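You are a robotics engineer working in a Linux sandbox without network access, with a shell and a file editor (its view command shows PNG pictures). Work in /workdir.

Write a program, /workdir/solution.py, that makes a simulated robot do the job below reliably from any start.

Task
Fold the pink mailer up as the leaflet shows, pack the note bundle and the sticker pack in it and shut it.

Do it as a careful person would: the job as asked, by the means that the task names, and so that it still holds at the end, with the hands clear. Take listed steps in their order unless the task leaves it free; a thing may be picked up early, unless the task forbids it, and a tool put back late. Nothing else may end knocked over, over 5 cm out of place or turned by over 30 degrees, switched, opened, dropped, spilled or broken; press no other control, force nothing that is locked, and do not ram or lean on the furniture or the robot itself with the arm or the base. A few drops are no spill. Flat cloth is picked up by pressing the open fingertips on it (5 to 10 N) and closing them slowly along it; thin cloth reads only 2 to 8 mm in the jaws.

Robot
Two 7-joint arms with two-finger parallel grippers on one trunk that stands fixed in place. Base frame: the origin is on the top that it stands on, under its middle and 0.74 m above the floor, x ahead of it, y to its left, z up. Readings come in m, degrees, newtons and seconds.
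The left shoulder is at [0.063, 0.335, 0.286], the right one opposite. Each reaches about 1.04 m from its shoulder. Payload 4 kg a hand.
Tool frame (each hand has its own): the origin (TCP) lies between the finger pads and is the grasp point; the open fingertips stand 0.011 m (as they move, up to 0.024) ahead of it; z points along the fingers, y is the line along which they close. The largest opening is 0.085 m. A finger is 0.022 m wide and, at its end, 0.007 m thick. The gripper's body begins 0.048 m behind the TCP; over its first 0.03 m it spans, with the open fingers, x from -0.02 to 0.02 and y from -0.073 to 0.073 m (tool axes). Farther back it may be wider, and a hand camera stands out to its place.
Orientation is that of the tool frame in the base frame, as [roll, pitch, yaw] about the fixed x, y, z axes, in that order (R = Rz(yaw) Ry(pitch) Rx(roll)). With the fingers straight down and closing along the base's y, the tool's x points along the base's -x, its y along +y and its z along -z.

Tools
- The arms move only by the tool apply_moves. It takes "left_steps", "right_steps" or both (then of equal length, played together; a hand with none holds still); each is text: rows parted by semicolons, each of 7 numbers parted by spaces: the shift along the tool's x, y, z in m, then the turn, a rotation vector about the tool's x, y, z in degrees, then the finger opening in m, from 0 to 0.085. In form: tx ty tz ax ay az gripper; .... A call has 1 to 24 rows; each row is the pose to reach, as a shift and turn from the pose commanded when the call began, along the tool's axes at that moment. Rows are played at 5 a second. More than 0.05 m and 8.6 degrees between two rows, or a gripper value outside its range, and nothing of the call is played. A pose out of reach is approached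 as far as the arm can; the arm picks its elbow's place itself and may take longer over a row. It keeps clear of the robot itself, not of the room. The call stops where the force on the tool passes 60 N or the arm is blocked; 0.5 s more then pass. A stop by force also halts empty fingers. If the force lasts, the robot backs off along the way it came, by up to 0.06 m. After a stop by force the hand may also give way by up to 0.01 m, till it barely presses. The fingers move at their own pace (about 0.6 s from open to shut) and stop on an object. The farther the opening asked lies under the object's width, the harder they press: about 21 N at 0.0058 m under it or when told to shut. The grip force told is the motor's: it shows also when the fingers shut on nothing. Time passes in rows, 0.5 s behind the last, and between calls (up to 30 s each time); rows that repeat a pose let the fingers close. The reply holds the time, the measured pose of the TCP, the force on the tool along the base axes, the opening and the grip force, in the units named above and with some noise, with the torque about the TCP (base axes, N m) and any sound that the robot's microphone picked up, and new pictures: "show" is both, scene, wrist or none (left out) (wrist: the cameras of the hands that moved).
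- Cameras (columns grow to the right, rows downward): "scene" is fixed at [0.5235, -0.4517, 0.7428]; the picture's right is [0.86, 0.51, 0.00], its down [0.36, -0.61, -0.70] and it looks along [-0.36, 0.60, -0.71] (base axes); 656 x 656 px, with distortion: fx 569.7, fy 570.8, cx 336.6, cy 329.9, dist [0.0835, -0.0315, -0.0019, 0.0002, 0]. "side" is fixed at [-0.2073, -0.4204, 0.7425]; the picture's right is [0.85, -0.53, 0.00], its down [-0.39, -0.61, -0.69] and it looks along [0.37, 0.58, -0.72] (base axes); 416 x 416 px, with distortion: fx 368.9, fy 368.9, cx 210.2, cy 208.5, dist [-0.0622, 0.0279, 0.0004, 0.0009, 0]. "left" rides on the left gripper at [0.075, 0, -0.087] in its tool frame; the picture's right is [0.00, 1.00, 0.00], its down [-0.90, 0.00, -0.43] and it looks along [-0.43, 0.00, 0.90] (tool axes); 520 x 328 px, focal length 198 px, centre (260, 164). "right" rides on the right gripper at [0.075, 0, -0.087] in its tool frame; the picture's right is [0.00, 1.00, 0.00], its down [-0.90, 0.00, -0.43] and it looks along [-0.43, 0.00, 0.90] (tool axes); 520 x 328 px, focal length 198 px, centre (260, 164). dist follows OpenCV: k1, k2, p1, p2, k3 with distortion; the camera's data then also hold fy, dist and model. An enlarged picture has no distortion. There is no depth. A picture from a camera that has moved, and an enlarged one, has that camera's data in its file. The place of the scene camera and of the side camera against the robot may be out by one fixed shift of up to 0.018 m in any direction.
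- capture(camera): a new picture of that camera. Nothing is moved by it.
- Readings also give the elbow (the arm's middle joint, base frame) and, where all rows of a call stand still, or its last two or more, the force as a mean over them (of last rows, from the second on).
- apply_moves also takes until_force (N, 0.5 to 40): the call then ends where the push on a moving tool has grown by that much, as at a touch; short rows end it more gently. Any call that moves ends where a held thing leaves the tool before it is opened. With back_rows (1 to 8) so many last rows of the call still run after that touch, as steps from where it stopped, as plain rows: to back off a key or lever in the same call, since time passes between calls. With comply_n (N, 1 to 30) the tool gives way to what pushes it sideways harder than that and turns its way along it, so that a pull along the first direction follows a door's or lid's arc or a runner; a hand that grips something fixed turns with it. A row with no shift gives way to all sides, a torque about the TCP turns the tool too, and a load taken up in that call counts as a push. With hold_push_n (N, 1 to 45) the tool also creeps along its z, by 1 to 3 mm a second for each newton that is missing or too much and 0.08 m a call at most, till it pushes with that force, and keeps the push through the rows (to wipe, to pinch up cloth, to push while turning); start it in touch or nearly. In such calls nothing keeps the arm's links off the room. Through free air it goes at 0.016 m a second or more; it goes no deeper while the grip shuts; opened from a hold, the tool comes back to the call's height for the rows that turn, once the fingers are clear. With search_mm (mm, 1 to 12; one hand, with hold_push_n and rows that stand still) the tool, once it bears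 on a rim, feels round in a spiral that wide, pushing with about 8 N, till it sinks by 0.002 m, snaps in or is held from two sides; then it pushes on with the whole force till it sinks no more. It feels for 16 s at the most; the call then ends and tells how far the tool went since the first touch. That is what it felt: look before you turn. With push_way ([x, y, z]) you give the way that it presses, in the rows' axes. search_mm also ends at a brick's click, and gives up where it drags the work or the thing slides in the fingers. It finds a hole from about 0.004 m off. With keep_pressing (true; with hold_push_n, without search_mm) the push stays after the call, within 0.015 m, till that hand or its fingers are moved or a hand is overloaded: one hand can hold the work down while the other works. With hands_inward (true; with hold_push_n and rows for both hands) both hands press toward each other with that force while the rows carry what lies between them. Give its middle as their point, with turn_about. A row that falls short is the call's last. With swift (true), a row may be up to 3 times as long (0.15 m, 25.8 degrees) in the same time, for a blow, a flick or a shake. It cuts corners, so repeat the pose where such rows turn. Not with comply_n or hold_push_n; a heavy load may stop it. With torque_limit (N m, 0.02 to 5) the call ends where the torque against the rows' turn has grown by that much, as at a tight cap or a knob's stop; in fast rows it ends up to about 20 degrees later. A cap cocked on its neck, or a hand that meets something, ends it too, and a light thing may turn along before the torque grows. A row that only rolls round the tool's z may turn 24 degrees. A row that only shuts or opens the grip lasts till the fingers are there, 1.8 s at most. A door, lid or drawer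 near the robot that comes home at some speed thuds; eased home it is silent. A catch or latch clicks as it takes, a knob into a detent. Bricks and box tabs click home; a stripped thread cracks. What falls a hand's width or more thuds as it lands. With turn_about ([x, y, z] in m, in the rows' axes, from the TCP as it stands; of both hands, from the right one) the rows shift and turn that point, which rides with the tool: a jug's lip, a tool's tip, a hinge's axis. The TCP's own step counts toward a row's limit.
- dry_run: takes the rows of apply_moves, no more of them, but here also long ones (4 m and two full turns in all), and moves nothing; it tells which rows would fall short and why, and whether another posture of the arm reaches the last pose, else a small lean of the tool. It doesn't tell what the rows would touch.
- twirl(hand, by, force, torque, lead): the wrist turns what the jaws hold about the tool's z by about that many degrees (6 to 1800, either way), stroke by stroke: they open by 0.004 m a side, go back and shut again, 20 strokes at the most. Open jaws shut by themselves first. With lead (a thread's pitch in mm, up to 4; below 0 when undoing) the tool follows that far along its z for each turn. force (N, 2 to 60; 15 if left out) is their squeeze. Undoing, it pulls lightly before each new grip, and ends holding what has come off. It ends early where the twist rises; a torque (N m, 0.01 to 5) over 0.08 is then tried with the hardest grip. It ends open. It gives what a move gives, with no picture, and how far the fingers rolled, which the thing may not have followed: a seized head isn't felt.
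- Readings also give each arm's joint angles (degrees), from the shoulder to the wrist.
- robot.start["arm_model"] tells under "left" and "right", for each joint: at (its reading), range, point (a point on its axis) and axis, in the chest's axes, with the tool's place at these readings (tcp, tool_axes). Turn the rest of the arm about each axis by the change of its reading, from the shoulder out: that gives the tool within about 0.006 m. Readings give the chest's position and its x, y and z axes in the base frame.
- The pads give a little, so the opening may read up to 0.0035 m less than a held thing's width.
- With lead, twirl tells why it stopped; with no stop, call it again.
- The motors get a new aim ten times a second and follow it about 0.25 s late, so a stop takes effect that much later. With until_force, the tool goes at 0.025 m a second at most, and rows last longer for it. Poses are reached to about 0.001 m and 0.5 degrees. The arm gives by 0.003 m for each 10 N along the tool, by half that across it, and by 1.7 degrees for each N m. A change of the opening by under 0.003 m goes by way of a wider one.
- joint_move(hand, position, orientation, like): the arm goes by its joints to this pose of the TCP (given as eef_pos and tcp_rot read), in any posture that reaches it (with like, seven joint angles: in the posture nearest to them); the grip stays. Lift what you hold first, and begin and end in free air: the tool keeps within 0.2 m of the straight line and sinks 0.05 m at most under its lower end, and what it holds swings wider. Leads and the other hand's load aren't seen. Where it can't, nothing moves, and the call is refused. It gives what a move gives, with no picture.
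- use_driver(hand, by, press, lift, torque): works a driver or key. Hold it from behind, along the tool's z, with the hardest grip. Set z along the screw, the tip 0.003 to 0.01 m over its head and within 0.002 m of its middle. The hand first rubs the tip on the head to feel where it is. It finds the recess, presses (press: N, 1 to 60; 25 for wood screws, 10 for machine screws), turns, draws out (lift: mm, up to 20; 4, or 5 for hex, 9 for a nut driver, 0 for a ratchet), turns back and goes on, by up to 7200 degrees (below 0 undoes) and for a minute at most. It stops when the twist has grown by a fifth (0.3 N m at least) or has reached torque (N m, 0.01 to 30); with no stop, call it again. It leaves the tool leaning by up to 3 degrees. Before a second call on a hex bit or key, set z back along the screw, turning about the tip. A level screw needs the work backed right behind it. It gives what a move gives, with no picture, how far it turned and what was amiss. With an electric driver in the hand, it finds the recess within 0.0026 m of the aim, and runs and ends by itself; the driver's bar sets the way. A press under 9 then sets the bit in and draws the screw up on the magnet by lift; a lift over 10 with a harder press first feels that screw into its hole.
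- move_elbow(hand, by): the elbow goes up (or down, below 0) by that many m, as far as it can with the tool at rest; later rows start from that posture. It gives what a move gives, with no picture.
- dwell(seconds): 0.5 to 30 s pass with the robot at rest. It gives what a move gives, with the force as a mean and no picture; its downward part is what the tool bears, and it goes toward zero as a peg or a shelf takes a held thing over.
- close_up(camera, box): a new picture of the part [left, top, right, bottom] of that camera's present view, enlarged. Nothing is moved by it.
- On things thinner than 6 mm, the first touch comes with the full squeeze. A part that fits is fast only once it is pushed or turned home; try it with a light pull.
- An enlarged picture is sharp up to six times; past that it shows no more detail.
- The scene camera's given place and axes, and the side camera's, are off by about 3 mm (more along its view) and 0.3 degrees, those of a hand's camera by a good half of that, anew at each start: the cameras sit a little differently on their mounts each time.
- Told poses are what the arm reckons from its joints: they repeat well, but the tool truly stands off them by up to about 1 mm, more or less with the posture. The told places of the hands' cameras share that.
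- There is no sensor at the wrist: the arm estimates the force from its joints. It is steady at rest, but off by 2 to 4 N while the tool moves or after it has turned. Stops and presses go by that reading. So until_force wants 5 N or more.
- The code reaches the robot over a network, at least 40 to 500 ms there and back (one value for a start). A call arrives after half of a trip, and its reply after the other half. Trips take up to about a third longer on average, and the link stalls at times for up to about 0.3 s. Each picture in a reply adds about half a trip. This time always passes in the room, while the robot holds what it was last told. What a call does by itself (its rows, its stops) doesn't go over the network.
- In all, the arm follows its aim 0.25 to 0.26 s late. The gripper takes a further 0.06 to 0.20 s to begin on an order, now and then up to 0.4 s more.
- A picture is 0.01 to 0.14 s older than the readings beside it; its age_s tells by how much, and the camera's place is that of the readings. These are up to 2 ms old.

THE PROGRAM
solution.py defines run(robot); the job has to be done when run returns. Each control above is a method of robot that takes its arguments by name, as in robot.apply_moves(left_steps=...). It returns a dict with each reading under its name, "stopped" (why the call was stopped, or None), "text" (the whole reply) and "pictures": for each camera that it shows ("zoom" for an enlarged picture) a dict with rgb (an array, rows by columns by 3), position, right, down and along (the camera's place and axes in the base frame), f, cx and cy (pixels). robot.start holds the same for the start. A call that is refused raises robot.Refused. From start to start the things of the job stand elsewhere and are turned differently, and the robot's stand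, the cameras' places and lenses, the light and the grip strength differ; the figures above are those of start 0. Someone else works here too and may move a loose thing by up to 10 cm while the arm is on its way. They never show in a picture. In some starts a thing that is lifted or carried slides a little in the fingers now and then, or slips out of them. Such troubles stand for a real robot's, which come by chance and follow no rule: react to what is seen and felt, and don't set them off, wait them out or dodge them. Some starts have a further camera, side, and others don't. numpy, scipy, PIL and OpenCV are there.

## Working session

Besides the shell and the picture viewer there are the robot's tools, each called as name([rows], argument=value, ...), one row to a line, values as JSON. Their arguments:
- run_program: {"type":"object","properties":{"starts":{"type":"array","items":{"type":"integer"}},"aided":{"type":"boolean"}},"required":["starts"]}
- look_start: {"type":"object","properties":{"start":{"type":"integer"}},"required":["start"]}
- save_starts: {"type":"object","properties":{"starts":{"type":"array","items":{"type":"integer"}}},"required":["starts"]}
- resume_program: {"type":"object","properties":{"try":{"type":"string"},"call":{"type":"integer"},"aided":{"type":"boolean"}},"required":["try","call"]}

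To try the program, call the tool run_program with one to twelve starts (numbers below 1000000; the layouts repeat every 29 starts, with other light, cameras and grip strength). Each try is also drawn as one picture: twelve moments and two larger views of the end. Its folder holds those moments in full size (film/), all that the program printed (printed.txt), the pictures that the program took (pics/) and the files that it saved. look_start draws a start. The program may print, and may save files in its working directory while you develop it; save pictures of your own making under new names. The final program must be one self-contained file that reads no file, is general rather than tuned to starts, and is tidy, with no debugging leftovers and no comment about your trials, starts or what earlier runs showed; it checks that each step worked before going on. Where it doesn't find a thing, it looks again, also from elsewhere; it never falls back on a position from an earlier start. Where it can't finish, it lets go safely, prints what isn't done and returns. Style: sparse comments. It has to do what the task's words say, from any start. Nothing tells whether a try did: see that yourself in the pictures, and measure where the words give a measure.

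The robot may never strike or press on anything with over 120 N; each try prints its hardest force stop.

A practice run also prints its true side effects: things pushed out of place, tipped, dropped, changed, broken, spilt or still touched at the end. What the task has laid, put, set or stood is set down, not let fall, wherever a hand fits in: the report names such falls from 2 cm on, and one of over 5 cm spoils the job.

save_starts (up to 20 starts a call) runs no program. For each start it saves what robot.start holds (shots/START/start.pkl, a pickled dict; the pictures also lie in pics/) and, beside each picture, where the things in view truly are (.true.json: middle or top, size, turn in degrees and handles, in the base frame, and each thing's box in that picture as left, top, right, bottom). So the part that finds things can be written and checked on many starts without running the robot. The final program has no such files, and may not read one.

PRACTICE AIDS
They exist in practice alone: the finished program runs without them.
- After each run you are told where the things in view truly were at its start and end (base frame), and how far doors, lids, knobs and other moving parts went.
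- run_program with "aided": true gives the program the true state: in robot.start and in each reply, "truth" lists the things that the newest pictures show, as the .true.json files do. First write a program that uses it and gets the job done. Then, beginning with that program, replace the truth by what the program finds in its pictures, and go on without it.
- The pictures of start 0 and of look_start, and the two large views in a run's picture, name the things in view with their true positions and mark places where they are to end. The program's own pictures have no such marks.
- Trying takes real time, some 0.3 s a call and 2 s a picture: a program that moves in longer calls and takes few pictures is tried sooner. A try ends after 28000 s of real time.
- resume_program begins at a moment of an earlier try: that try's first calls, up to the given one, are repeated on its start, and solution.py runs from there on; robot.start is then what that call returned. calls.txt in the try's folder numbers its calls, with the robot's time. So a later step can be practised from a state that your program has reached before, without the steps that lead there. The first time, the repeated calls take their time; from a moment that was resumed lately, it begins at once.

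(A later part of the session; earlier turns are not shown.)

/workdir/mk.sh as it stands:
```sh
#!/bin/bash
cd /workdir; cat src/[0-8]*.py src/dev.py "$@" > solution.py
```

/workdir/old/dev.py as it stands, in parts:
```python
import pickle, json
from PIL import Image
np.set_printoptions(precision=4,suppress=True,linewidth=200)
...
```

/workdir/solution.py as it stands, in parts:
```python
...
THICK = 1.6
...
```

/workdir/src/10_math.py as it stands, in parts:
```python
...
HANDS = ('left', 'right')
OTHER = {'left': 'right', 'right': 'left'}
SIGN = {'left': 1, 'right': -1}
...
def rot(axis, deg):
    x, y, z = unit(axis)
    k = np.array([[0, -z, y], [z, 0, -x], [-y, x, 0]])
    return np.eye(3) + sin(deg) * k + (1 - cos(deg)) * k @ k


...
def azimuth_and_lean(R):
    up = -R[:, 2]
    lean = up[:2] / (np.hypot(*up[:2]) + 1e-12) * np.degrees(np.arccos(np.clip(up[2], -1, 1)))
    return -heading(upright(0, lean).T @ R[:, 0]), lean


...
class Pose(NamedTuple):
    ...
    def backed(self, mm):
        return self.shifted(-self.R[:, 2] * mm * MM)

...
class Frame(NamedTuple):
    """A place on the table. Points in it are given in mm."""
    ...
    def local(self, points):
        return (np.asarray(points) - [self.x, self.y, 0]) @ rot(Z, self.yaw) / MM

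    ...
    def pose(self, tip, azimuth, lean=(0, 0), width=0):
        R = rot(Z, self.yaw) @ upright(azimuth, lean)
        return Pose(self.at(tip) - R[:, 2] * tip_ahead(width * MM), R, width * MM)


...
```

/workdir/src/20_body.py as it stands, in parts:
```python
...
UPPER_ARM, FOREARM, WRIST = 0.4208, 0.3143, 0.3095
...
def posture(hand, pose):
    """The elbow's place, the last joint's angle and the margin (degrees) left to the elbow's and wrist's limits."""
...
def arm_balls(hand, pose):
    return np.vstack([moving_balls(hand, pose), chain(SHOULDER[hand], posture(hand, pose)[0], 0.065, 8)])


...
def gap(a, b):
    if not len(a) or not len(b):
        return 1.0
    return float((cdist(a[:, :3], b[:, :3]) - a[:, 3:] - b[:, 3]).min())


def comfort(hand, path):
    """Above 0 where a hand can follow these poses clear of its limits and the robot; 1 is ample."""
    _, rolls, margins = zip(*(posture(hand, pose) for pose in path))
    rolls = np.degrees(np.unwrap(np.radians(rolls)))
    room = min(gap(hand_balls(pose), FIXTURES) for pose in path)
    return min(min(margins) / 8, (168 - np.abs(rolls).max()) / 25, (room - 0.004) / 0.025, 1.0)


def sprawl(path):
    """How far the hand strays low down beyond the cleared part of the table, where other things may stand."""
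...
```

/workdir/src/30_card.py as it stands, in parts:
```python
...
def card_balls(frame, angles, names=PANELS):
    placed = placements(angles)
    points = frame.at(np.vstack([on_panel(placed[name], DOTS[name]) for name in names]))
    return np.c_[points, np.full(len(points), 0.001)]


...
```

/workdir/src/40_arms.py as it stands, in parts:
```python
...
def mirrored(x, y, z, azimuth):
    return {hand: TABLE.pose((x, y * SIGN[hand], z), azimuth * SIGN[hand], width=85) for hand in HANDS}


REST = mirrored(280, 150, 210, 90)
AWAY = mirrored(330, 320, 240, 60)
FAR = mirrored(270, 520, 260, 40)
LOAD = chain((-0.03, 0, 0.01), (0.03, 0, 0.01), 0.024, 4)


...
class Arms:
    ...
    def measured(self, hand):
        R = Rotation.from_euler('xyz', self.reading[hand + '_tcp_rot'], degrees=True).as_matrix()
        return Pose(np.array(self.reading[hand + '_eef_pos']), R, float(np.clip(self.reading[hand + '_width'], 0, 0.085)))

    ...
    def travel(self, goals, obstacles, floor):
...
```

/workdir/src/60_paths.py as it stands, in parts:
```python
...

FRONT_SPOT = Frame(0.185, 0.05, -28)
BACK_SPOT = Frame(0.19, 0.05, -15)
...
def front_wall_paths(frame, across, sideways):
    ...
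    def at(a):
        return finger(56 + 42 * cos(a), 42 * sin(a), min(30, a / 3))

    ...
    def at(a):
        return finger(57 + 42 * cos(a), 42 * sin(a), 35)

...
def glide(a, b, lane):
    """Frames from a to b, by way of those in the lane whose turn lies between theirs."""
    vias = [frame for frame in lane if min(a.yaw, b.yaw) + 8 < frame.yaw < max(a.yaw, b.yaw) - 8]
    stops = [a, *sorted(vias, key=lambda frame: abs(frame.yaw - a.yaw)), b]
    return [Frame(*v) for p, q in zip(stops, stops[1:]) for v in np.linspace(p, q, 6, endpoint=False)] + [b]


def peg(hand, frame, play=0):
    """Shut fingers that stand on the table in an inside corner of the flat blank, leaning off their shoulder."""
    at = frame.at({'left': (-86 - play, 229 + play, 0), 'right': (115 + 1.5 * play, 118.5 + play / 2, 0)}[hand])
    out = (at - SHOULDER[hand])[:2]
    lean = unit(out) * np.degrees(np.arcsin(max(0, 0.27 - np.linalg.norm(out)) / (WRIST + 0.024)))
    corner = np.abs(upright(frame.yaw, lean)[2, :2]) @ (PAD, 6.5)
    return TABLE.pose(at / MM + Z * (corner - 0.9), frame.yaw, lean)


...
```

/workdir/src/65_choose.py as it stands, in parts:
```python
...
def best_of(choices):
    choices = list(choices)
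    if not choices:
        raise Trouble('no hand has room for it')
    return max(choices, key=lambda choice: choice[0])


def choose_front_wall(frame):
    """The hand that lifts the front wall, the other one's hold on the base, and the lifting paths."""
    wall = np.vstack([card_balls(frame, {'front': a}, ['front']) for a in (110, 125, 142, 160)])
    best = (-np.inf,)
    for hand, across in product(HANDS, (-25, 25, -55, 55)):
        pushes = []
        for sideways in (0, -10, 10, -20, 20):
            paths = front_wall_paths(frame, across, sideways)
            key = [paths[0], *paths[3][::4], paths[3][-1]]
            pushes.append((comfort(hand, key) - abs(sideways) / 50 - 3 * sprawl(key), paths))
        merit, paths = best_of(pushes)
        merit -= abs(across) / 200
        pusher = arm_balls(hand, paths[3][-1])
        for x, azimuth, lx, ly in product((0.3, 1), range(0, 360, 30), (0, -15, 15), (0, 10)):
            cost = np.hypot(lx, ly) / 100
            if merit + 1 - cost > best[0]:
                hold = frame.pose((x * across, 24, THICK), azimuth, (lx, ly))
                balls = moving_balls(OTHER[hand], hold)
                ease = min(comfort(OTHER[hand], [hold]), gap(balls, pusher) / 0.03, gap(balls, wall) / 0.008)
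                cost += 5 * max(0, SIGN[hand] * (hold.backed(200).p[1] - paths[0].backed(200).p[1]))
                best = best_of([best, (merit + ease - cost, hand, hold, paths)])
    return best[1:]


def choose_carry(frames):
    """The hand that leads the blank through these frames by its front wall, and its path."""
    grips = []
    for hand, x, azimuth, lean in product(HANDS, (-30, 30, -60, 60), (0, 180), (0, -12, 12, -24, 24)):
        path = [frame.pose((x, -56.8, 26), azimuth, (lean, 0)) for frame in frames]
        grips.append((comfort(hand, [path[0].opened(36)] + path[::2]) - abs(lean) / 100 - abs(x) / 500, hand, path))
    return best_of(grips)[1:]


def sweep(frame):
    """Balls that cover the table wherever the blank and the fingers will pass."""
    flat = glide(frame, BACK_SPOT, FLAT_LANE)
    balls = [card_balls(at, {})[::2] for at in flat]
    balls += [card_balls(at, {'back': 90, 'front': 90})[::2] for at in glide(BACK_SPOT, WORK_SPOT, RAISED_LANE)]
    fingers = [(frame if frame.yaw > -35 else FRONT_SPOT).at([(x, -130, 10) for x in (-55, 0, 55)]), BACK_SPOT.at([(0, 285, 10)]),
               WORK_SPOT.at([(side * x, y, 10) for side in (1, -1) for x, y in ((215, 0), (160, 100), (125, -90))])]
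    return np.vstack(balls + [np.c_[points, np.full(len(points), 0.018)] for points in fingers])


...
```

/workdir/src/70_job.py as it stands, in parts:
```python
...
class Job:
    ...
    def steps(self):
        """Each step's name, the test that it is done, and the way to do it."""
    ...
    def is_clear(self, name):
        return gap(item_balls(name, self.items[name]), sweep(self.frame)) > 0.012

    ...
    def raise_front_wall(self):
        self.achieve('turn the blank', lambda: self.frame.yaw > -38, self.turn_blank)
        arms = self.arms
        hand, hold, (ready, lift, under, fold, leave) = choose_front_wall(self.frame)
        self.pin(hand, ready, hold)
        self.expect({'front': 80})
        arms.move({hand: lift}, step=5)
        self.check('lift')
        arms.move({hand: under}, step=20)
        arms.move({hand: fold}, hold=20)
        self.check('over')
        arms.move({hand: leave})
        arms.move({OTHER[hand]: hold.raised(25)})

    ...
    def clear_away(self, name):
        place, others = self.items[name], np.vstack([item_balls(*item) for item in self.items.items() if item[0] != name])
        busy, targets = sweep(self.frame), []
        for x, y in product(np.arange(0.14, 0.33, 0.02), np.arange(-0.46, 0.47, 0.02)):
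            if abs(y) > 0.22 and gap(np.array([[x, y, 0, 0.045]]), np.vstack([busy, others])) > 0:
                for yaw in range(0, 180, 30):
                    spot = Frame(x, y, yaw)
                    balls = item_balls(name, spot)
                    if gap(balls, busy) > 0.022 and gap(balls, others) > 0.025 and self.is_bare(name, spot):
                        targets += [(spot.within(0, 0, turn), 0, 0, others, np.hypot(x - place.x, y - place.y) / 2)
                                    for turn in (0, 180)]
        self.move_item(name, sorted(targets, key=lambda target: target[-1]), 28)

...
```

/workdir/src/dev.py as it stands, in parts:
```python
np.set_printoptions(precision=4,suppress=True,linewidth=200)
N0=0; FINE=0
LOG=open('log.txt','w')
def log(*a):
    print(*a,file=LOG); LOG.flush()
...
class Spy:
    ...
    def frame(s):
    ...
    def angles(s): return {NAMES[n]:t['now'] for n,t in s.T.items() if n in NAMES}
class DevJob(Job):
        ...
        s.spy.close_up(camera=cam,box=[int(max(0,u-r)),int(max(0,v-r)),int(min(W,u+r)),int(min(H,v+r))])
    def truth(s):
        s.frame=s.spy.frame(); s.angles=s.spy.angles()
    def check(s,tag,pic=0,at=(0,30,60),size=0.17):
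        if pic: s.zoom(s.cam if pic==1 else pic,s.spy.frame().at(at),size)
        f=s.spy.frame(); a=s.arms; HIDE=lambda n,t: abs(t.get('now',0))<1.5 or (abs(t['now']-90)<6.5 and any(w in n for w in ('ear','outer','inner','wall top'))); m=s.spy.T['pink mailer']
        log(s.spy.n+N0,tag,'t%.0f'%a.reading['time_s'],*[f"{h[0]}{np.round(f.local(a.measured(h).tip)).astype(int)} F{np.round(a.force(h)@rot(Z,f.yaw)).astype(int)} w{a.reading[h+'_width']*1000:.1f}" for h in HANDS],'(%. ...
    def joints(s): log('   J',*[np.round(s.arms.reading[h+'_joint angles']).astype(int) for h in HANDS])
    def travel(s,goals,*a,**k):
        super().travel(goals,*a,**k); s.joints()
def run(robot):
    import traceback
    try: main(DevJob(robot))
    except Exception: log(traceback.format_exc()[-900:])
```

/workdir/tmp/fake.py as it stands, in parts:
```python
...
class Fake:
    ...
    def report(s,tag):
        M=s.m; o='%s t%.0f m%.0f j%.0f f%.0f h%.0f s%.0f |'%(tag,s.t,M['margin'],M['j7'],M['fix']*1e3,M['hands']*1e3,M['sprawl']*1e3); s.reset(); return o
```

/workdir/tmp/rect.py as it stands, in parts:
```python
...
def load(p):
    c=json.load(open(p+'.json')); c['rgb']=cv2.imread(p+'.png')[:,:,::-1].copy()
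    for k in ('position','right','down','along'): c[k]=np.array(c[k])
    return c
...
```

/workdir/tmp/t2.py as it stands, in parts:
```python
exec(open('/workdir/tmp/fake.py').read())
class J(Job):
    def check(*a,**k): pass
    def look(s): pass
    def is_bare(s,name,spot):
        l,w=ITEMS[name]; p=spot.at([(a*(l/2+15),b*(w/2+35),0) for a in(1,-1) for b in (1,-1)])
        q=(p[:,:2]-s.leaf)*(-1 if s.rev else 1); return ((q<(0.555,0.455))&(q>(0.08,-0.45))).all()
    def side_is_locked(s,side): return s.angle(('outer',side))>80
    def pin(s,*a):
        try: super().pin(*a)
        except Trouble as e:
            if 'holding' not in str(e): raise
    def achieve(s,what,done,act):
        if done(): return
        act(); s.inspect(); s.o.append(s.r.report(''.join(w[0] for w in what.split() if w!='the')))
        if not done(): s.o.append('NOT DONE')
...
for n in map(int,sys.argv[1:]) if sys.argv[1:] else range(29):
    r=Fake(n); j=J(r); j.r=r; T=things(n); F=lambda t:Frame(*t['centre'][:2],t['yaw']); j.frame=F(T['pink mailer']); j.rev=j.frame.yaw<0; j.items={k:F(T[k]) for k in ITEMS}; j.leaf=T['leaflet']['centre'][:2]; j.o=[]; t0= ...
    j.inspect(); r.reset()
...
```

```bash
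cd /workdir && python3 - <<'EOF'
p='tmp/t2.py'; s=open(p).read()
s=s.replace("q=(p[:,:2]-s.leaf)*(-1 if s.rev else 1); return ((q<(0.555,0.455))&(q>(0.08,-0.45))).all()","xe,y1,y0=EDGE[n]; return (p[:,0]<xe).all() and (p[:,1]<y1).all() and (p[:,1]>y0).all()")
s=s.replace("j.leaf=T['leaflet']['centre'][:2]; ","")
s=s.replace("class J(Job):","""EDGE={n:(x,y,y-0.89) for n,(x,y) in {0:(.35,.5),1:(.34,.39),2:(.35,.5),4:(.40,.48),5:(.35,.48),6:(.39,.48),7:(.35,.48),9:(.35,.5),10:(.40,.44),12:(.34,.39),14:(.35,.48),15:(.35,.48),17:(.34,.39),18:(.35,.49),19:(.35,.49),20:(.39,.49),21:(.35,.49),22:(.34,.39),23:(.39,.49),24:(.32,.39),25:(.34,.39),26:(.35,.5),27:(.30,.39),28:(.34,.39),3:(.41,.38),8:(.41,.53),11:(.41,.39),13:(.41,.38),16:(.41,.38)}.items()}
class J(Job):""")
open(p,'w').write(s)
EOF
python3 tmp/t2.py | sed -E 's/ t[0-9]+//g; s/ s0//g; s/\[ +/[/g; s/  +/ /g'
```

```text
0 [s r 1.0 [-12 0] 1.0 [0.22 0.4 ]] cspoow m10 j131 f54 h27 s43 | rfw m9 j129 f30 h23 | bmwr m11 j129 f65 h73 | [n l 1.0 [12 0] 1.0 [0.22 0.03]] pnb m11 j129 f38 h26 | [s r 1.0 [12 0] 1.0 [0.22 -0.03]] psp m2 j133 f53 h65 s43 | 7.5s
1 [s r 0.3 [-21 -7] 1.0 [0.26 -0.4 ]] cspoow m6 j129 f11 h37 s57 | rfw m16 j129 f16 h22 | bmwr m12 j129 f39 h45 | [n l 1.0 [12 0] 1.0 [0.22 0.03]] pnb m11 j129 f45 h42 | [s r 1.0 [21 0] 1.0 [0.22 -0.03]] psp m10 j129 f121 h89 s58 | 5.2s
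2 [n l 1.0 [0 0] 1.0 [0.22 -0.3 ]] cnboow m23 j129 f35 h26 | [s r 1.0 [-12 7] 1.0 [0.18 0.38]] cspoow m8 j129 f37 h26 s44 | rfw m16 j142 f24 h25 | bmwr m12 j129 f76 h89 | [n l 1.0 [0 0] 1.0 [0.22 0.03]] pnb m23 j129 f51 h38 s8 | [s r 1.0 [12 0] 1.0 [0.22 -0.03]] psp m1 j129 f36 h33 s44 | 8.1s
3 [n r 1.0 [12 0] 1.0 [0.28 -0.3 ]] cnboow m8 j129 f98 h107 | [s l 1.0 [12 0] 1.0 [0.18 -0.34]] cspoow m23 j129 f34 h48 s4 | tb m-3 j129 f88 h48 s6 | rfw m18 j129 f52 h-44 | bmwr m15 j129 f58 h89 | [n l 1.0 [0 0] 1.0 [0.22 0.03]] pnb m21 j129 f85 h97 | [s l 1.0 [12 0] 1.0 [0.22 -0.03]] psp m14 j129 f34 h30 s4 | 14.2s
4 [s r 1.0 [-12 0] 1.0 [0.32 0.36]] cspoow m11 j129 f128 h71 s6 | rfw m10 j138 f36 h27 s8 | bmwr m12 j129 f39 h45 | [n l 1.0 [0 0] 1.0 [0.22 0.03]] pnb m23 j129 f85 h131 s3 | [s l 1.0 [12 0] 1.0 [0.22 -0.03]] psp m9 j129 f111 h120 s3 | 6.1s
5 [n l 1.0 [-12 0] 1.0 [0.18 -0.3 ]] cnboow m23 j129 f29 h50 | [s r 1.0 [12 0] 1.0 [0.18 0.38]] cspoow m9 j129 f37 h26 s44 | rfw m9 j129 f21 h21 | bmwr m11 j129 f76 h114 | [n l 1.0 [12 0] 1.0 [0.22 -0.03]] pnb m14 j129 f34 h31 | [s r 1.0 [12 0] 1.0 [0.22 0.03]] psp m1 j129 f36 h33 s44 | 9.5s
6 [n l 1.0 [0 0] 1.0 [0.22 -0.3 ]] cnboow m23 j129 f49 h37 | [s r 1.0 [30 -7] 1.0 [0.32 0.38]] cspoow m9 j133 f34 h77 s16 | rfw m18 j137 f62 h24 s51 | bmwr m15 j129 f76 h89 | [n l 1.0 [0 0] 1.0 [0.22 0.03]] pnb m23 j129 f49 h38 s11 | [s r 1.0 [30 0] 1.0 [0.22 -0.03]] psp m14 j140 f132 h103 | 8.3s
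7 [n l 1.0 [0 0] 1.0 [0.22 -0.3 ]] cnboow m23 j129 f47 h26 | rfw m7 j129 f37 h19 | bmwr m11 j129 f76 h81 | [n l 1.0 [0 0] 1.0 [0.22 0.03]] pnb m23 j129 f55 h38 s9 | [s r 0.9 [12 -7] 1.0 [0.22 -0.03]] psp m12 j129 f27 h22 s51 | 5.7s
8 [n r 1.0 [-12 0] 1.0 [0.32 -0.24]] cnboow m3 j129 f114 h74 s85 | [s l 1.0 [0 0] 1.0 [0.22 -0.28]] cspoow m23 j129 f55 h43 | tb m-3 j148 f88 h48 s19 | rfw m18 j129 f52 h-44 | bmwr m15 j129 f58 h89 | [n l 1.0 [0 0] 1.0 [0.22 0.03]] pnb m23 j129 f85 h148 s53 | [s l 1.0 [12 0] 1.0 [0.22 -0.03]] psp m14 j129 f79 h75 | 13.2s
9 [s l 0.9 [-30 14] 1.0 [0.2 0.38]] cspoow m7 j129 f35 h180 s128 | rfw m4 j129 f43 h28 | bmwr m11 j129 f76 h106 | [n l 1.0 [0 0] 1.0 [0.22 0.03]] pnb m23 j129 f48 h38 | [s l 1.0 [30 0] 1.0 [0.22 -0.03]] psp m11 j129 f82 h118 s63 | 6.9s
10 [s r 1.0 [-12 0] 1.0 [0.32 0.36]] cspoow m10 j136 f79 h71 s3 | rfw m8 j129 f80 h19 s62 | bmwr m15 j133 f76 h89 | [n l 1.0 [0 0] 1.0 [0.22 0.03]] pnb m23 j129 f85 h117 s1 | [s l 1.0 [12 0] 1.0 [0.22 -0.03]] psp m9 j129 f111 h120 s3 | 5.1s
11 [n l 1.0 [-30 0] 1.0 [0.28 -0.26]] cnboow m9 j129 f31 h144 s5 | tb m-3 j132 f88 h48 s6 | rfw m18 j129 f52 h-44 | bmwr m15 j129 f58 h89 | [n l 1.0 [0 0] 1.0 [0.22 0.03]] pnb m23 j129 f85 h106 s40 | [s r 1.0 [30 0] 1.0 [0.22 -0.03]] psp m8 j129 f73 h103 s142 | 6.2s
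12 [s r 1.0 [-12 0] 1.0 [0.28 -0.34]] cspoow m8 j129 f48 h64 s20 | rfw m12 j129 f18 h21 | bmwr m15 j129 f76 h89 | [n l 1.0 [-12 0] 1.0 [0.22 -0.03]] pnb m14 j130 f41 h47 | [s r 1.0 [12 0] 1.0 [0.22 0.03]] psp m8 j129 f111 h120 s23 | 4.0s
13 [n r 0.8 [-21 14] 1.0 [0.32 -0.36]] cnboow m-2 j129 f26 h64 s2 | tb m-3 j129 f87 h36 s19 | rfw m18 j129 f52 h-44 | bmwr m15 j129 f58 h89 | [n l 1.0 [12 0] 1.0 [0.22 -0.03]] pnb m4 j129 f111 h84 s3 | [s l 1.0 [12 0] 1.0 [0.22 0.03]] psp m19 j129 f51 h67 s5 | 6.0s
14 [n l 1.0 [-12 7] 1.0 [0.18 -0.3 ]] cnboow m18 j139 f37 h48 | [s r 1.0 [-21 0] 1.0 [0.24 0.4 ]] cspoow m17 j142 f49 h35 s33 | rfw m9 j129 f31 h18 | bmwr m9 j129 f39 h45 | [n l 1.0 [12 0] 1.0 [0.22 -0.03]] pnb m14 j130 f36 h36 | [s r 1.0 [21 0] 1.0 [0.22 0.03]] psp m17 j129 f78 h76 s33 | 9.9s
15 [n l 1.0 [0 0] 1.0 [0.26 -0.3 ]] cnboow m23 j129 f68 h63 s3 | [s r 1.0 [-12 0] 1.0 [0.22 0.4 ]] cspoow m10 j131 f54 h27 s43 | rfw m8 j151 f25 h30 | bmwr m11 j129 f76 h116 | [n l 1.0 [0 0] 1.0 [0.22 0.03]] pnb m23 j132 f85 h78 s21 | [s r 1.0 [12 0] 1.0 [0.22 -0.03]] psp m2 j133 f53 h65 s43 | 10.8s
16 [n r 1.0 [12 0] 1.0 [0.32 -0.34]] cnboow m10 j129 f36 h26 | tb m-3 j129 f88 h33 s16 | rfw m18 j129 f52 h-44 | bmwr m15 j129 f58 h89 | [n l 1.0 [12 0] 1.0 [0.22 -0.03]] pnb m14 j129 f111 h103 | [s l 1.0 [-21 0] 1.0 [0.22 0.03]] psp m23 j136 f46 h33 s89 | 6.3s
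17 [n l 1.0 [21 0] 1.0 [0.16 -0.32]] cnboow m23 j129 f29 h58 | [s r 1.0 [-12 0] 1.0 [0.28 -0.28]] cspoow m9 j129 f57 h79 s25 | rfw m6 j129 f29 h19 | bmwr m15 j129 f76 h89 | [n l 1.0 [21 0] 1.0 [0.22 -0.03]] pnb m23 j129 f29 h29 | [s l 1.0 [0 0] 1.0 [0.22 0.03]] psp m23 j129 f85 h101 | 8.2s
18 [n l 1.0 [12 0] 1.0 [0.18 -0.3 ]] cnboow m17 j136 f36 h52 | [s l 1.0 [21 0] 1.0 [0.26 0.4 ]] cspoow m9 j129 f110 h180 s57 | rfw m11 j157 f40 h28 | bmwr m10 j129 f76 h89 | [n l 1.0 [12 0] 1.0 [0.22 -0.03]] pnb m14 j130 f36 h36 | [s l 1.0 [21 0] 1.0 [0.22 0.03]] psp m10 j129 f121 h89 s58 | 7.7s
19 [n l 1.0 [12 -7] 1.0 [0.22 -0.3 ]] cnboow m20 j129 f30 h37 | rfw m15 j151 f55 h28 | bmwr m11 j129 f76 h89 | [n l 1.0 [0 0] 1.0 [0.22 0.03]] pnb m23 j129 f36 h38 s14 | [s r 1.0 [12 7] 1.0 [0.22 -0.03]] psp m14 j143 f33 h32 s48 | 6.0s
20 [s r 1.0 [-21 0] 1.0 [0.32 0.38]] cspoow m21 j129 f43 h58 s45 | rfw m7 j129 f53 h27 s24 | bmwr m11 j129 f39 h45 | [n l 1.0 [-12 0] 1.0 [0.22 -0.03]] pnb m14 j132 f33 h30 | [s r 1.0 [-30 0] 1.0 [0.22 0.03]] psp m14 j140 f132 h103 | 7.1s
21 [s r 0.8 [-12 0] 1.0 [0.22 0.4 ]] cspoow m10 j148 f27 h18 s54 | rfw m9 j129 f36 h23 | bmwr m11 j129 f68 h63 | [n l 1.0 [12 0] 1.0 [0.22 0.03]] pnb m14 j129 f59 h56 | [s r 1.0 [12 0] 1.0 [0.22 -0.03]] psp m2 j133 f53 h65 s43 | 6.6s
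22 [s r 1.0 [12 0] 1.0 [0.28 -0.4 ]] cspoow m4 j129 f29 h55 s80 | rfw m13 j129 f25 h28 | bmwr m14 j129 f39 h45 | [n l 1.0 [0 0] 1.0 [0.22 0.03]] pnb m21 j129 f85 h84 s37 | [s r 1.0 [12 0] 1.0 [0.22 -0.03]] psp m9 j129 f111 h79 s83 | 7.2s
23 [n l 1.0 [0 0] 1.0 [0.22 -0.3 ]] cnboow m23 j129 f34 h26 | rfw m14 j129 f34 h38 | bmwr m12 j129 f76 h89 | [n l 1.0 [0 0] 1.0 [0.22 0.03]] pnb m23 j129 f55 h38 s9 | [s l 1.0 [12 0] 1.0 [0.22 -0.03]] psp m14 j129 f111 h120 s53 | 6.9s
24 [s r 1.0 [30 7] 1.0 [0.22 -0.42]] cspoow m10 j129 f37 h92 s70 | rfw m9 j129 f28 h27 | bmwr m15 j129 f39 h45 | [n l 1.0 [0 0] 1.0 [0.22 0.03]] pnb m21 j129 f55 h52 s24 | [s r 1.0 [30 0] 1.0 [0.22 -0.03]] psp m10 j129 f93 h103 s74 | 5.4s
25 [n l 0.4 [30 0] 1.0 [0.2 -0.36]] cnboow m11 j129 f15 h37 | [s l 1.0 [21 0] 1.0 [0.28 -0.28]] cspoow m9 j142 f113 h143 s26 | rfw m5 j129 f26 h31 | bmwr m15 j129 f39 h45 | [n l 1.0 [-12 0] 1.0 [0.22 -0.03]] pnb m14 j131 f31 h49 s3 | [s l 1.0 [0 0] 1.0 [0.22 0.03]] psp m23 j129 f85 h101 | 10.5s
26 [n l 1.0 [0 0] 1.0 [0.22 -0.3 ]] cnboow m23 j129 f45 h32 | rfw m11 j129 f32 h23 | bmwr m11 j129 f36 h46 | [n l 1.0 [0 0] 1.0 [0.22 0.03]] pnb m23 j129 f49 h38 s11 | [s r 0.7 [-12 -14] 1.0 [0.22 -0.03]] psp m4 j129 f21 h34 s102 | 6.0s
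27 [s r 1.0 [30 0] 0.9 [0.16 -0.26]] cspoow m7 j129 f48 h80 | rfw m10 j149 f13 h25 | bmwr m15 j129 f76 h89 | [n l 1.0 [-21 0] 1.0 [0.22 -0.03]] pnb m20 j146 f37 h57 | [s l 1.0 [12 0] 1.0 [0.22 0.03]] psp m23 j129 f32 h29 | 3.1s
28 [s r 1.0 [-12 7] 1.0 [0.28 -0.28]] cspoow m9 j129 f62 h76 s30 | rfw m8 j151 f29 h26 s4 | bmwr m15 j141 f76 h89 | [n l 1.0 [-12 0] 1.0 [0.22 0.03]] pnb m9 j129 f54 h30 s59 | [s l 1.0 [12 0] 1.0 [0.22 -0.03]] psp m14 j129 f111 h123 | 5.1s
```

```bash
cd /workdir && cat > tmp/t4.py <<'EOF'
exec(open('/workdir/tmp/fake.py').read())
for f in (FRONT_SPOT,Frame(0.185,0.02,-28),Frame(0.185,0.0,-28),Frame(0.19,0.0,-22),Frame(0.185,-0.03,-28)):
    hand,hold,paths=choose_front_wall(f)
    print(f,hand,f.local(hold.tip).round(),azimuth_and_lean(rot(Z,-f.yaw)@hold.R),f.local(paths[0].tip).round(),azimuth_and_lean(rot(Z,-f.yaw)@paths[0].R))
    print('  ',comfort(OTHER[hand],[hold]),comfort(hand,[paths[0]]+paths[3]),[round(gap(arm_balls(OTHER[hand],hold),arm_balls(hand,p))*1000) for p in [paths[0]]+paths[1][::3]+paths[3][::2]])
    print('   peg',[np.round(posture(h,peg(h,f))[1:]) for h in HANDS],gap(*[arm_balls(h,peg(h,f)) for h in HANDS]))
for f in glide(Frame(0.133,-0.026,-81),FRONT_SPOT,FLAT_LANE)[::2]: print(np.round(f,3),[np.round(posture(h,peg(h,f))[1:]) for h in HANDS],round(gap(*[arm_balls(h,peg(h,f)) for h in HANDS]),3),card_balls(f,{})[:,0].max().round(3))
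EOF
python3 tmp/t4.py
```

```text
Frame(x=0.185, y=0.05, yaw=-28) left [55. 24.  2.] (119.99999999999999, array([1.50000000e+01, 6.35938412e-16])) [  55. -130.   12.] (-90.0, array([-0., -0.]))
   1.0 1.0 [13, 14, 10, 7, 19, -5, -17, -24, -12, 2, 16]
   peg [array([15.,  4.]), array([-85.,  29.])] 0.04825724808373241
Frame(x=0.185, y=0.02, yaw=-28) left [25. 24.  2.] (119.99999999999999, array([1.50000000e+01, 6.35938412e-16])) [  25. -130.   12.] (-90.0, array([-0., -0.]))
   1.0 1.0 [17, 19, 15, 10, 7, -14, -28, -36, -26, -12, 1]
   peg [array([5., 4.]), array([-83.,  26.])] 0.03666202847904698
Frame(x=0.185, y=0.0, yaw=-28) left [25. 24.  2.] (119.99999999999999, array([1.50000000e+01, 6.35938412e-16])) [  25. -130.   13.] (-90.0, array([-1.0000000e+01, -4.9108364e-16]))
   1.0 1.0 [44, 52, 46, 50, 27, 7, -7, -11, -4, 6, 17]
   peg [array([-1.,  4.]), array([-81.,  23.])] 0.03499785995480745
Frame(x=0.19, y=0.0, yaw=-22) left [25. 24.  2.] (119.99999999999999, array([ 1.50000000e+01, -6.73408699e-17])) [  25. -130.   12.] (-90.0, array([-0., -0.]))
   1.0 0.5482589028613936 [9, 12, 7, 1, -8, -29, -46, -53, -42, -28, -14]
   peg [array([-10.,   4.]), array([-77.,  25.])] 0.011164617861309262
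Frame(x=0.185, y=-0.03, yaw=-28) left [25. 24.  2.] (119.99999999999999, array([1.50000000e+01, 6.35938412e-16])) [  25. -130.   14.] (-90.0, array([-2.00000000e+01,  3.39800416e-16]))
   1.0 1.0 [61, 55, 48, 51, 49, 34, 24, 14, 20, 28, 32]
   peg [array([-9.,  4.]), array([-79.,  20.])] 0.0414914155940759
[ 1.33e-01 -2.60e-02 -8.10e+01] [array([42., 10.]), array([-126.,    0.])] 0.094 0.41
[ 1.3200e-01 -1.1000e-02 -7.1333e+01] [array([36.,  4.]), array([-120.,    5.])] 0.094 0.408
[ 1.3100e-01  5.0000e-03 -6.1667e+01] [array([30., -3.]), array([-113.,   10.])] 0.094 0.399
[ 1.3e-01  2.0e-02 -5.2e+01] [array([25.,  5.]), array([-107.,   15.])] 0.083 0.382
[ 1.48e-01  3.00e-02 -4.40e+01] [array([22.,  5.]), array([-99.,  20.])] 0.073 0.381
[  0.167   0.04  -36.   ] [array([18.,  4.]), array([-92.,  24.])] 0.061 0.386
[  0.185   0.05  -28.   ] [array([15.,  4.]), array([-85.,  29.])] 0.048 0.39
```

```bash
cd /workdir && python3 - <<'EOF'
p='src/60_paths.py'; s=open(p).read()
s=s.replace("np.degrees(np.arcsin(max(0, 0.27 - np.linalg.norm(out)) / (WRIST + 0.024)))","np.interp(np.linalg.norm(out), (0.1, 0.22, 0.3, 0.38), (32, 11, 6, 0))")
s=s.replace("FRONT_SPOT = Frame(0.185, 0.05, -28)","FRONT_SPOT = Frame(0.19, 0.07, -28)")
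open(p,'w').write(s)
p='src/65_choose.py'; s=open(p).read()
a=s.index('    best = (-np.inf,)'); b=s.index('def choose_carry')
s=s[:a]+'''    pushes = []
    for hand, across, sideways in product(HANDS, (-25, 25, -55, 55), (0, -10, 10, -20, 20)):
        paths = front_wall_paths(frame, across, sideways)
        key = [paths[0], *paths[3][::3]]
        pushes.append((comfort(hand, key) - abs(sideways) / 50 - abs(across) / 200 - 3 * sprawl(key), hand, across, paths, key))
    best = (-np.inf,)
    for merit, hand, across, paths, key in sorted(pushes, key=lambda push: -push[0]):
        pusher = np.vstack([arm_balls(hand, pose) for pose in key])
        for x, azimuth, lx, ly in product((0.3, 1), range(0, 360, 30), (0, -15, 15), (0, 10)):
            cost = np.hypot(lx, ly) / 100
            if merit + 1 - cost > best[0]:
                hold = frame.pose((x * across, 24, THICK), azimuth, (lx, ly))
                balls = arm_balls(OTHER[hand], hold)
                ease = min(comfort(OTHER[hand], [hold]), gap(balls, pusher) / 0.03, gap(balls, wall) / 0.008)
                cost += 5 * max(0, SIGN[hand] * (hold.backed(200).p[1] - paths[0].backed(200).p[1]))
                best = best_of([best, (merit + ease - cost, hand, hold, paths)])
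    return best[1:]


'''+s[b:]
open(p,'w').write(s)
p='src/70_job.py'; s=open(p).read()
s=s.replace("sweep(self.frame)) > 0.012","sweep(self.frame)) > 0.004").replace("gap(balls, busy) > 0.022","gap(balls, busy) > 0.016")
open(p,'w').write(s)
EOF
python3 tmp/t4.py; python3 tmp/t2.py | sed -E 's/ t[0-9]+//g; s/ s0//g' | grep -oE "^[0-9]+|(tb|rfw|!!!!) [^|]*" | tr '\n' ' '
```

```text
Frame(x=0.19, y=0.07, yaw=-28) left [55. 24.  2.] (29.999999999999996, array([1.50000000e+01, 6.35938412e-16])) [  55. -130.   13.] (-90.0, array([-1.0000000e+01, -4.9108364e-16]))
   1.0 1.0 [56, 54, 45, 40, 51, 35, 23, 19, 28, 28, 20]
   peg [array([22.,  6.]), array([-85.,  31.])] 0.06003406818588114
Frame(x=0.185, y=0.02, yaw=-28) left [55. 24.  2.] (119.99999999999999, array([1.50000000e+01, 6.35938412e-16])) [  55. -130.   14.] (-90.0, array([-2.00000000e+01,  3.39800416e-16]))
   1.0 1.0 [61, 55, 48, 51, 59, 49, 36, 31, 38, 37, 32]
   peg [array([5., 7.]), array([-83.,  26.])] 0.029925933101848656
Frame(x=0.185, y=0.0, yaw=-28) left [25. 24.  2.] (119.99999999999999, array([1.50000000e+01, 6.35938412e-16])) [  25. -130.   14.] (-90.0, array([-2.00000000e+01,  3.39800416e-16]))
   1.0 0.7846859237241429 [61, 55, 48, 51, 59, 53, 43, 37, 43, 37, 32]
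   peg [array([-1.,  7.]), array([-81.,  23.])] 0.026080182680192437
Frame(x=0.19, y=0.0, yaw=-22) left [25. 24.  2.] (1.3646938942224594e-15, array([ 1.50000000e+01, -6.73408699e-17])) [  25. -130.   14.] (-90.0, array([-2.00000000e+01,  3.29857566e-16]))
   1.0 1.0 [63, 57, 53, 58, 50, 30, 18, 10, 18, 17, 11]
   peg [array([-10.,   6.]), array([-77.,  25.])] 0.0018332565295219039
Frame(x=0.185, y=-0.03, yaw=-28) left [25. 24.  2.] (29.999999999999996, array([1.50000000e+01, 6.35938412e-16])) [  25. -130.   14.] (-90.0, array([-2.00000000e+01,  3.39800416e-16]))
   1.0 1.0 [62, 61, 52, 47, 49, 34, 24, 14, 20, 28, 27]
   peg [array([-9.,  7.]), array([-79.,  20.])] 0.030000621948879785
[ 1.33e-01 -2.60e-02 -8.10e+01] [array([42., 12.]), array([-126.,   12.])] 0.075 0.41
[ 1.3200e-01 -1.1000e-02 -7.1333e+01] [array([36., 12.]), array([-120.,   12.])] 0.08 0.408
[ 1.3100e-01  5.0000e-03 -6.1667e+01] [array([30., 11.]), array([-113.,   12.])] 0.083 0.399
[ 1.3e-01  2.0e-02 -5.2e+01] [array([25.,  7.]), array([-107.,   15.])] 0.079 0.382
[ 1.5e-01  3.7e-02 -4.4e+01] [array([24.,  7.]), array([-100.,   21.])] 0.071 0.383
[  0.17    0.053 -36.   ] [array([23.,  7.]), array([-92.,  26.])] 0.064 0.389
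[  0.19   0.07 -28.  ] [array([22.,  6.]), array([-85.,  31.])] 0.06 0.395
0 rfw m9 j129 f30 h23  1 rfw m16 j129 f16 h22  2 rfw m16 j142 f24 h25  3 tb m6 j129 f96 h60 s11  rfw m5 j129 f34 h5  4 rfw m10 j138 f36 h27 s8  5 rfw m9 j129 f21 h21  6 rfw m18 j137 f62 h24 s51  7 rfw m7 j129 f37 h19  8 tb m6 j148 f96 h60 s19  rfw m5 j129 f34 h5  9 rfw m4 j129 f43 h28  10 rfw m8 j129 f80 h19 s62  11 tb m6 j132 f96 h60 s11  rfw m5 j129 f34 h5  12 rfw m12 j129 f18 h21  13 tb m6 j129 f91 h28 s19  rfw m5 j129 f34 h5  14 rfw m9 j129 f31 h18  15 rfw m8 j151 f25 h30  16 tb m6 j129 f96 h23 s16  rfw m5 j129 f34 h5  17 rfw m6 j129 f29 h19  18 rfw m11 j157 f40 h28  19 rfw m15 j151 f55 h28  20 rfw m7 j129 f53 h27 s24  21 rfw m9 j129 f36 h23  22 rfw m13 j129 f25 h28  23 rfw m14 j129 f34 h38  24 rfw m9 j129 f28 h27  25 rfw m5 j129 f26 h31  26 rfw m11 j129 f32 h23  27 rfw m10 j149 f13 h25  28 rfw m8 j151 f29 h26 s4  
```

```bash
cd /workdir && python3 - <<'EOF'
p='src/60_paths.py'; s=open(p).read()
s=s.replace("FRONT_SPOT = Frame(0.19, 0.07, -28)","FRONT_SPOT = Frame(0.185, 0.07, -31)")
open(p,'w').write(s)
p='src/70_job.py'; s=open(p).read()
s=s.replace("self.frame.yaw > -38","self.frame.yaw > -40")
open(p,'w').write(s)
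p='src/65_choose.py'; s=open(p).read()
s=s.replace("frame.yaw > -35","frame.yaw > -40")
open(p,'w').write(s)
p='src/40_arms.py'; s=open(p).read()
s=s.replace("FAR = mirrored(270, 520, 260, 40)\n","FAR = mirrored(270, 520, 260, 40)\nSURVEY = [mirrored(310, 190, 300, 10), mirrored(310, 190, 300, 110)]\n")
open(p,'w').write(s)
p='src/dev.py'; s=open(p).read()
s=s.replace('''    def truth(s):
        s.frame=s.spy.frame(); s.angles=s.spy.angles()
''','''    def truth(s):
        s.frame=s.spy.frame(); s.angles=s.spy.angles(); s.items={k:Frame(*s.spy.T[k]['centre'][:2],s.spy.T[k]['yaw']) for k in ITEMS if k in s.spy.T}
    def look(s,tag=None):
        import inspect as I
        tag=tag or '/'.join(f.function for f in I.stack()[1:4])
        rec=dict(tag=tag,call=s.spy.n+N0,frame=s.frame and tuple(s.frame),angles=dict(s.angles),unsure=set(s.unsure),items={k:tuple(v) for k,v in s.items.items()},hands={h:tuple(s.arms.measured(h)) for h in HANDS},pics={})
        for cam in ('left','right','scene'):
            c=dict(s.spy.capture(camera=cam)['pictures'][cam]); c['rgb']=cv2.imencode('.png',c['rgb'])[1]; rec['pics'][cam]=c
        s.truth(); s.unsure=set(); rec.update(T=dict(s.spy.T),tframe=tuple(s.frame),tangles=dict(s.angles),titems={k:tuple(v) for k,v in s.items.items()})
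        pickle.dump(rec,open('look%03d.pkl'%rec['call'],'wb'))
        s.check('LOOK '+tag.split('/')[0])
        I=[(k[0],np.round(s.spy.T[k]['centre'],3).tolist(),s.spy.T[k]['yaw'],s.spy.T[k].get('tilt')) for k in s.items]
        if I!=getattr(s,'lastI',0): log('    items',I); s.lastI=I
    def is_bare(s,name,spot):
        l,w=ITEMS[name]; P=spot.at([(a*(l/2+15),b*(w/2+35),0) for a in(1,-1) for b in (1,-1)]); ok=np.zeros(4,bool)
        for c in s.survey_pics:
            d=P-c['position']; z=d@c['along']; u=(c['f']*(d@c['right'])/z+c['cx']).astype(int); v=(c['f']*(d@c['down'])/z+c['cy']).astype(int); H,W=c['rgb'].shape[:2]
            r,g,b=c['rgb'][v.clip(0,H-1),u.clip(0,W-1)].T.astype(float); ok|=(u>=0)&(u<W)&(v>=0)&(v<H)&(((g>1.12*r)&(g>40))|((r>1.2*g)&(b>0.8*g)&(r>80)))
        return (ok|(np.linalg.norm(P[:,:2]-s.items[name][:2],axis=1)<0.06)).all()
    def achieve(s,what,*a):
        log('==',what); super().achieve(what,*a)
''')
s=s.replace("N0=0; FINE=0","import pickle\nN0=0; FINE=0")
s=s.replace("NAMES={","_print=print\ndef print(*a,file=None):\n    _print(*a,file=LOG)\nNAMES={",1)
s=s.replace("super().travel(goals,*a,**k); s.joints()","super().travel(goals,*a,**k)")
open(p,'w').write(s)
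EOF
cat > exp/a1.py <<'EOF'
def main(j):
    j.survey_pics=[]
    for poses in SURVEY:
        j.frame=None; j.travel(poses,0.2); j.look('survey')
        j.survey_pics+=[dict(c,rgb=cv2.imdecode(c['rgb'],1)) for c in pickle.load(open('look%03d.pkl'%(j.spy.n-3),'rb'))['pics'].values()]
    for step in j.steps(): j.achieve(*step)
    log('DONE')
EOF
./mk.sh exp/a1.py; python3 - <<'EOF'
exec(open('/workdir/tmp/fake.py').read())
for P in SURVEY+[REST,AWAY,FAR]: print([np.round(posture(h,P[h])[1:]) for h in HANDS],gap(*[arm_balls(h,P[h]) for h in HANDS]))
for n in range(29):
    r=Fake(n); j=Job(r)
    for P in SURVEY: j.travel(P,0.2)
    print(r.report(n),end='')
EOF
```

```text
[array([-39.,  36.]), array([-39.,  36.])] 0.2308382618855228
[array([-139.,   36.]), array([-139.,   36.])] 0.26
[array([-129.,   23.]), array([-129.,   23.])] 0.18
[array([-62.,  25.]), array([-62.,  25.])] 0.52
[array([ 2., 30.]), array([ 2., 30.])] 0.5237866417462655
0 t9 m36 j0 f166 h198 s0 |1 t9 m36 j0 f166 h223 s75 |2 t9 m36 j0 f166 h197 s0 |3 t9 m36 j0 f166 h206 s0 |4 t9 m36 j0 f166 h185 s0 |5 t9 m36 j0 f166 h202 s66 |6 t9 m36 j0 f166 h160 s10 |7 t9 m36 j0 f166 h217 s0 |8 t9 m35 j0 f166 h156 s0 |9 t9 m29 j0 f166 h212 s0 |10 t9 m36 j0 f166 h154 s0 |11 t9 m22 j0 f166 h199 s0 |12 t9 m36 j0 f166 h150 s23 |13 t9 m30 j0 f166 h198 s0 |14 t9 m31 j0 f166 h222 s0 |15 t9 m35 j0 f166 h183 s0 |16 t9 m17 j0 f166 h215 s0 |17 t9 m36 j0 f166 h197 s43 |18 t9 m36 j0 f166 h207 s0 |19 t9 m36 j0 f166 h220 s0 |20 t9 m36 j0 f166 h117 s0 |21 t9 m36 j0 f166 h202 s61 |22 t9 m35 j0 f166 h181 s0 |23 t9 m36 j0 f166 h211 s0 |24 t9 m36 j0 f166 h152 s14 |25 t9 m36 j0 f166 h220 s49 |26 t9 m36 j0 f166 h216 s0 |27 t9 m36 j0 f166 h177 s15 |28 t9 m36 j0 f166 h198 s0 |
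```

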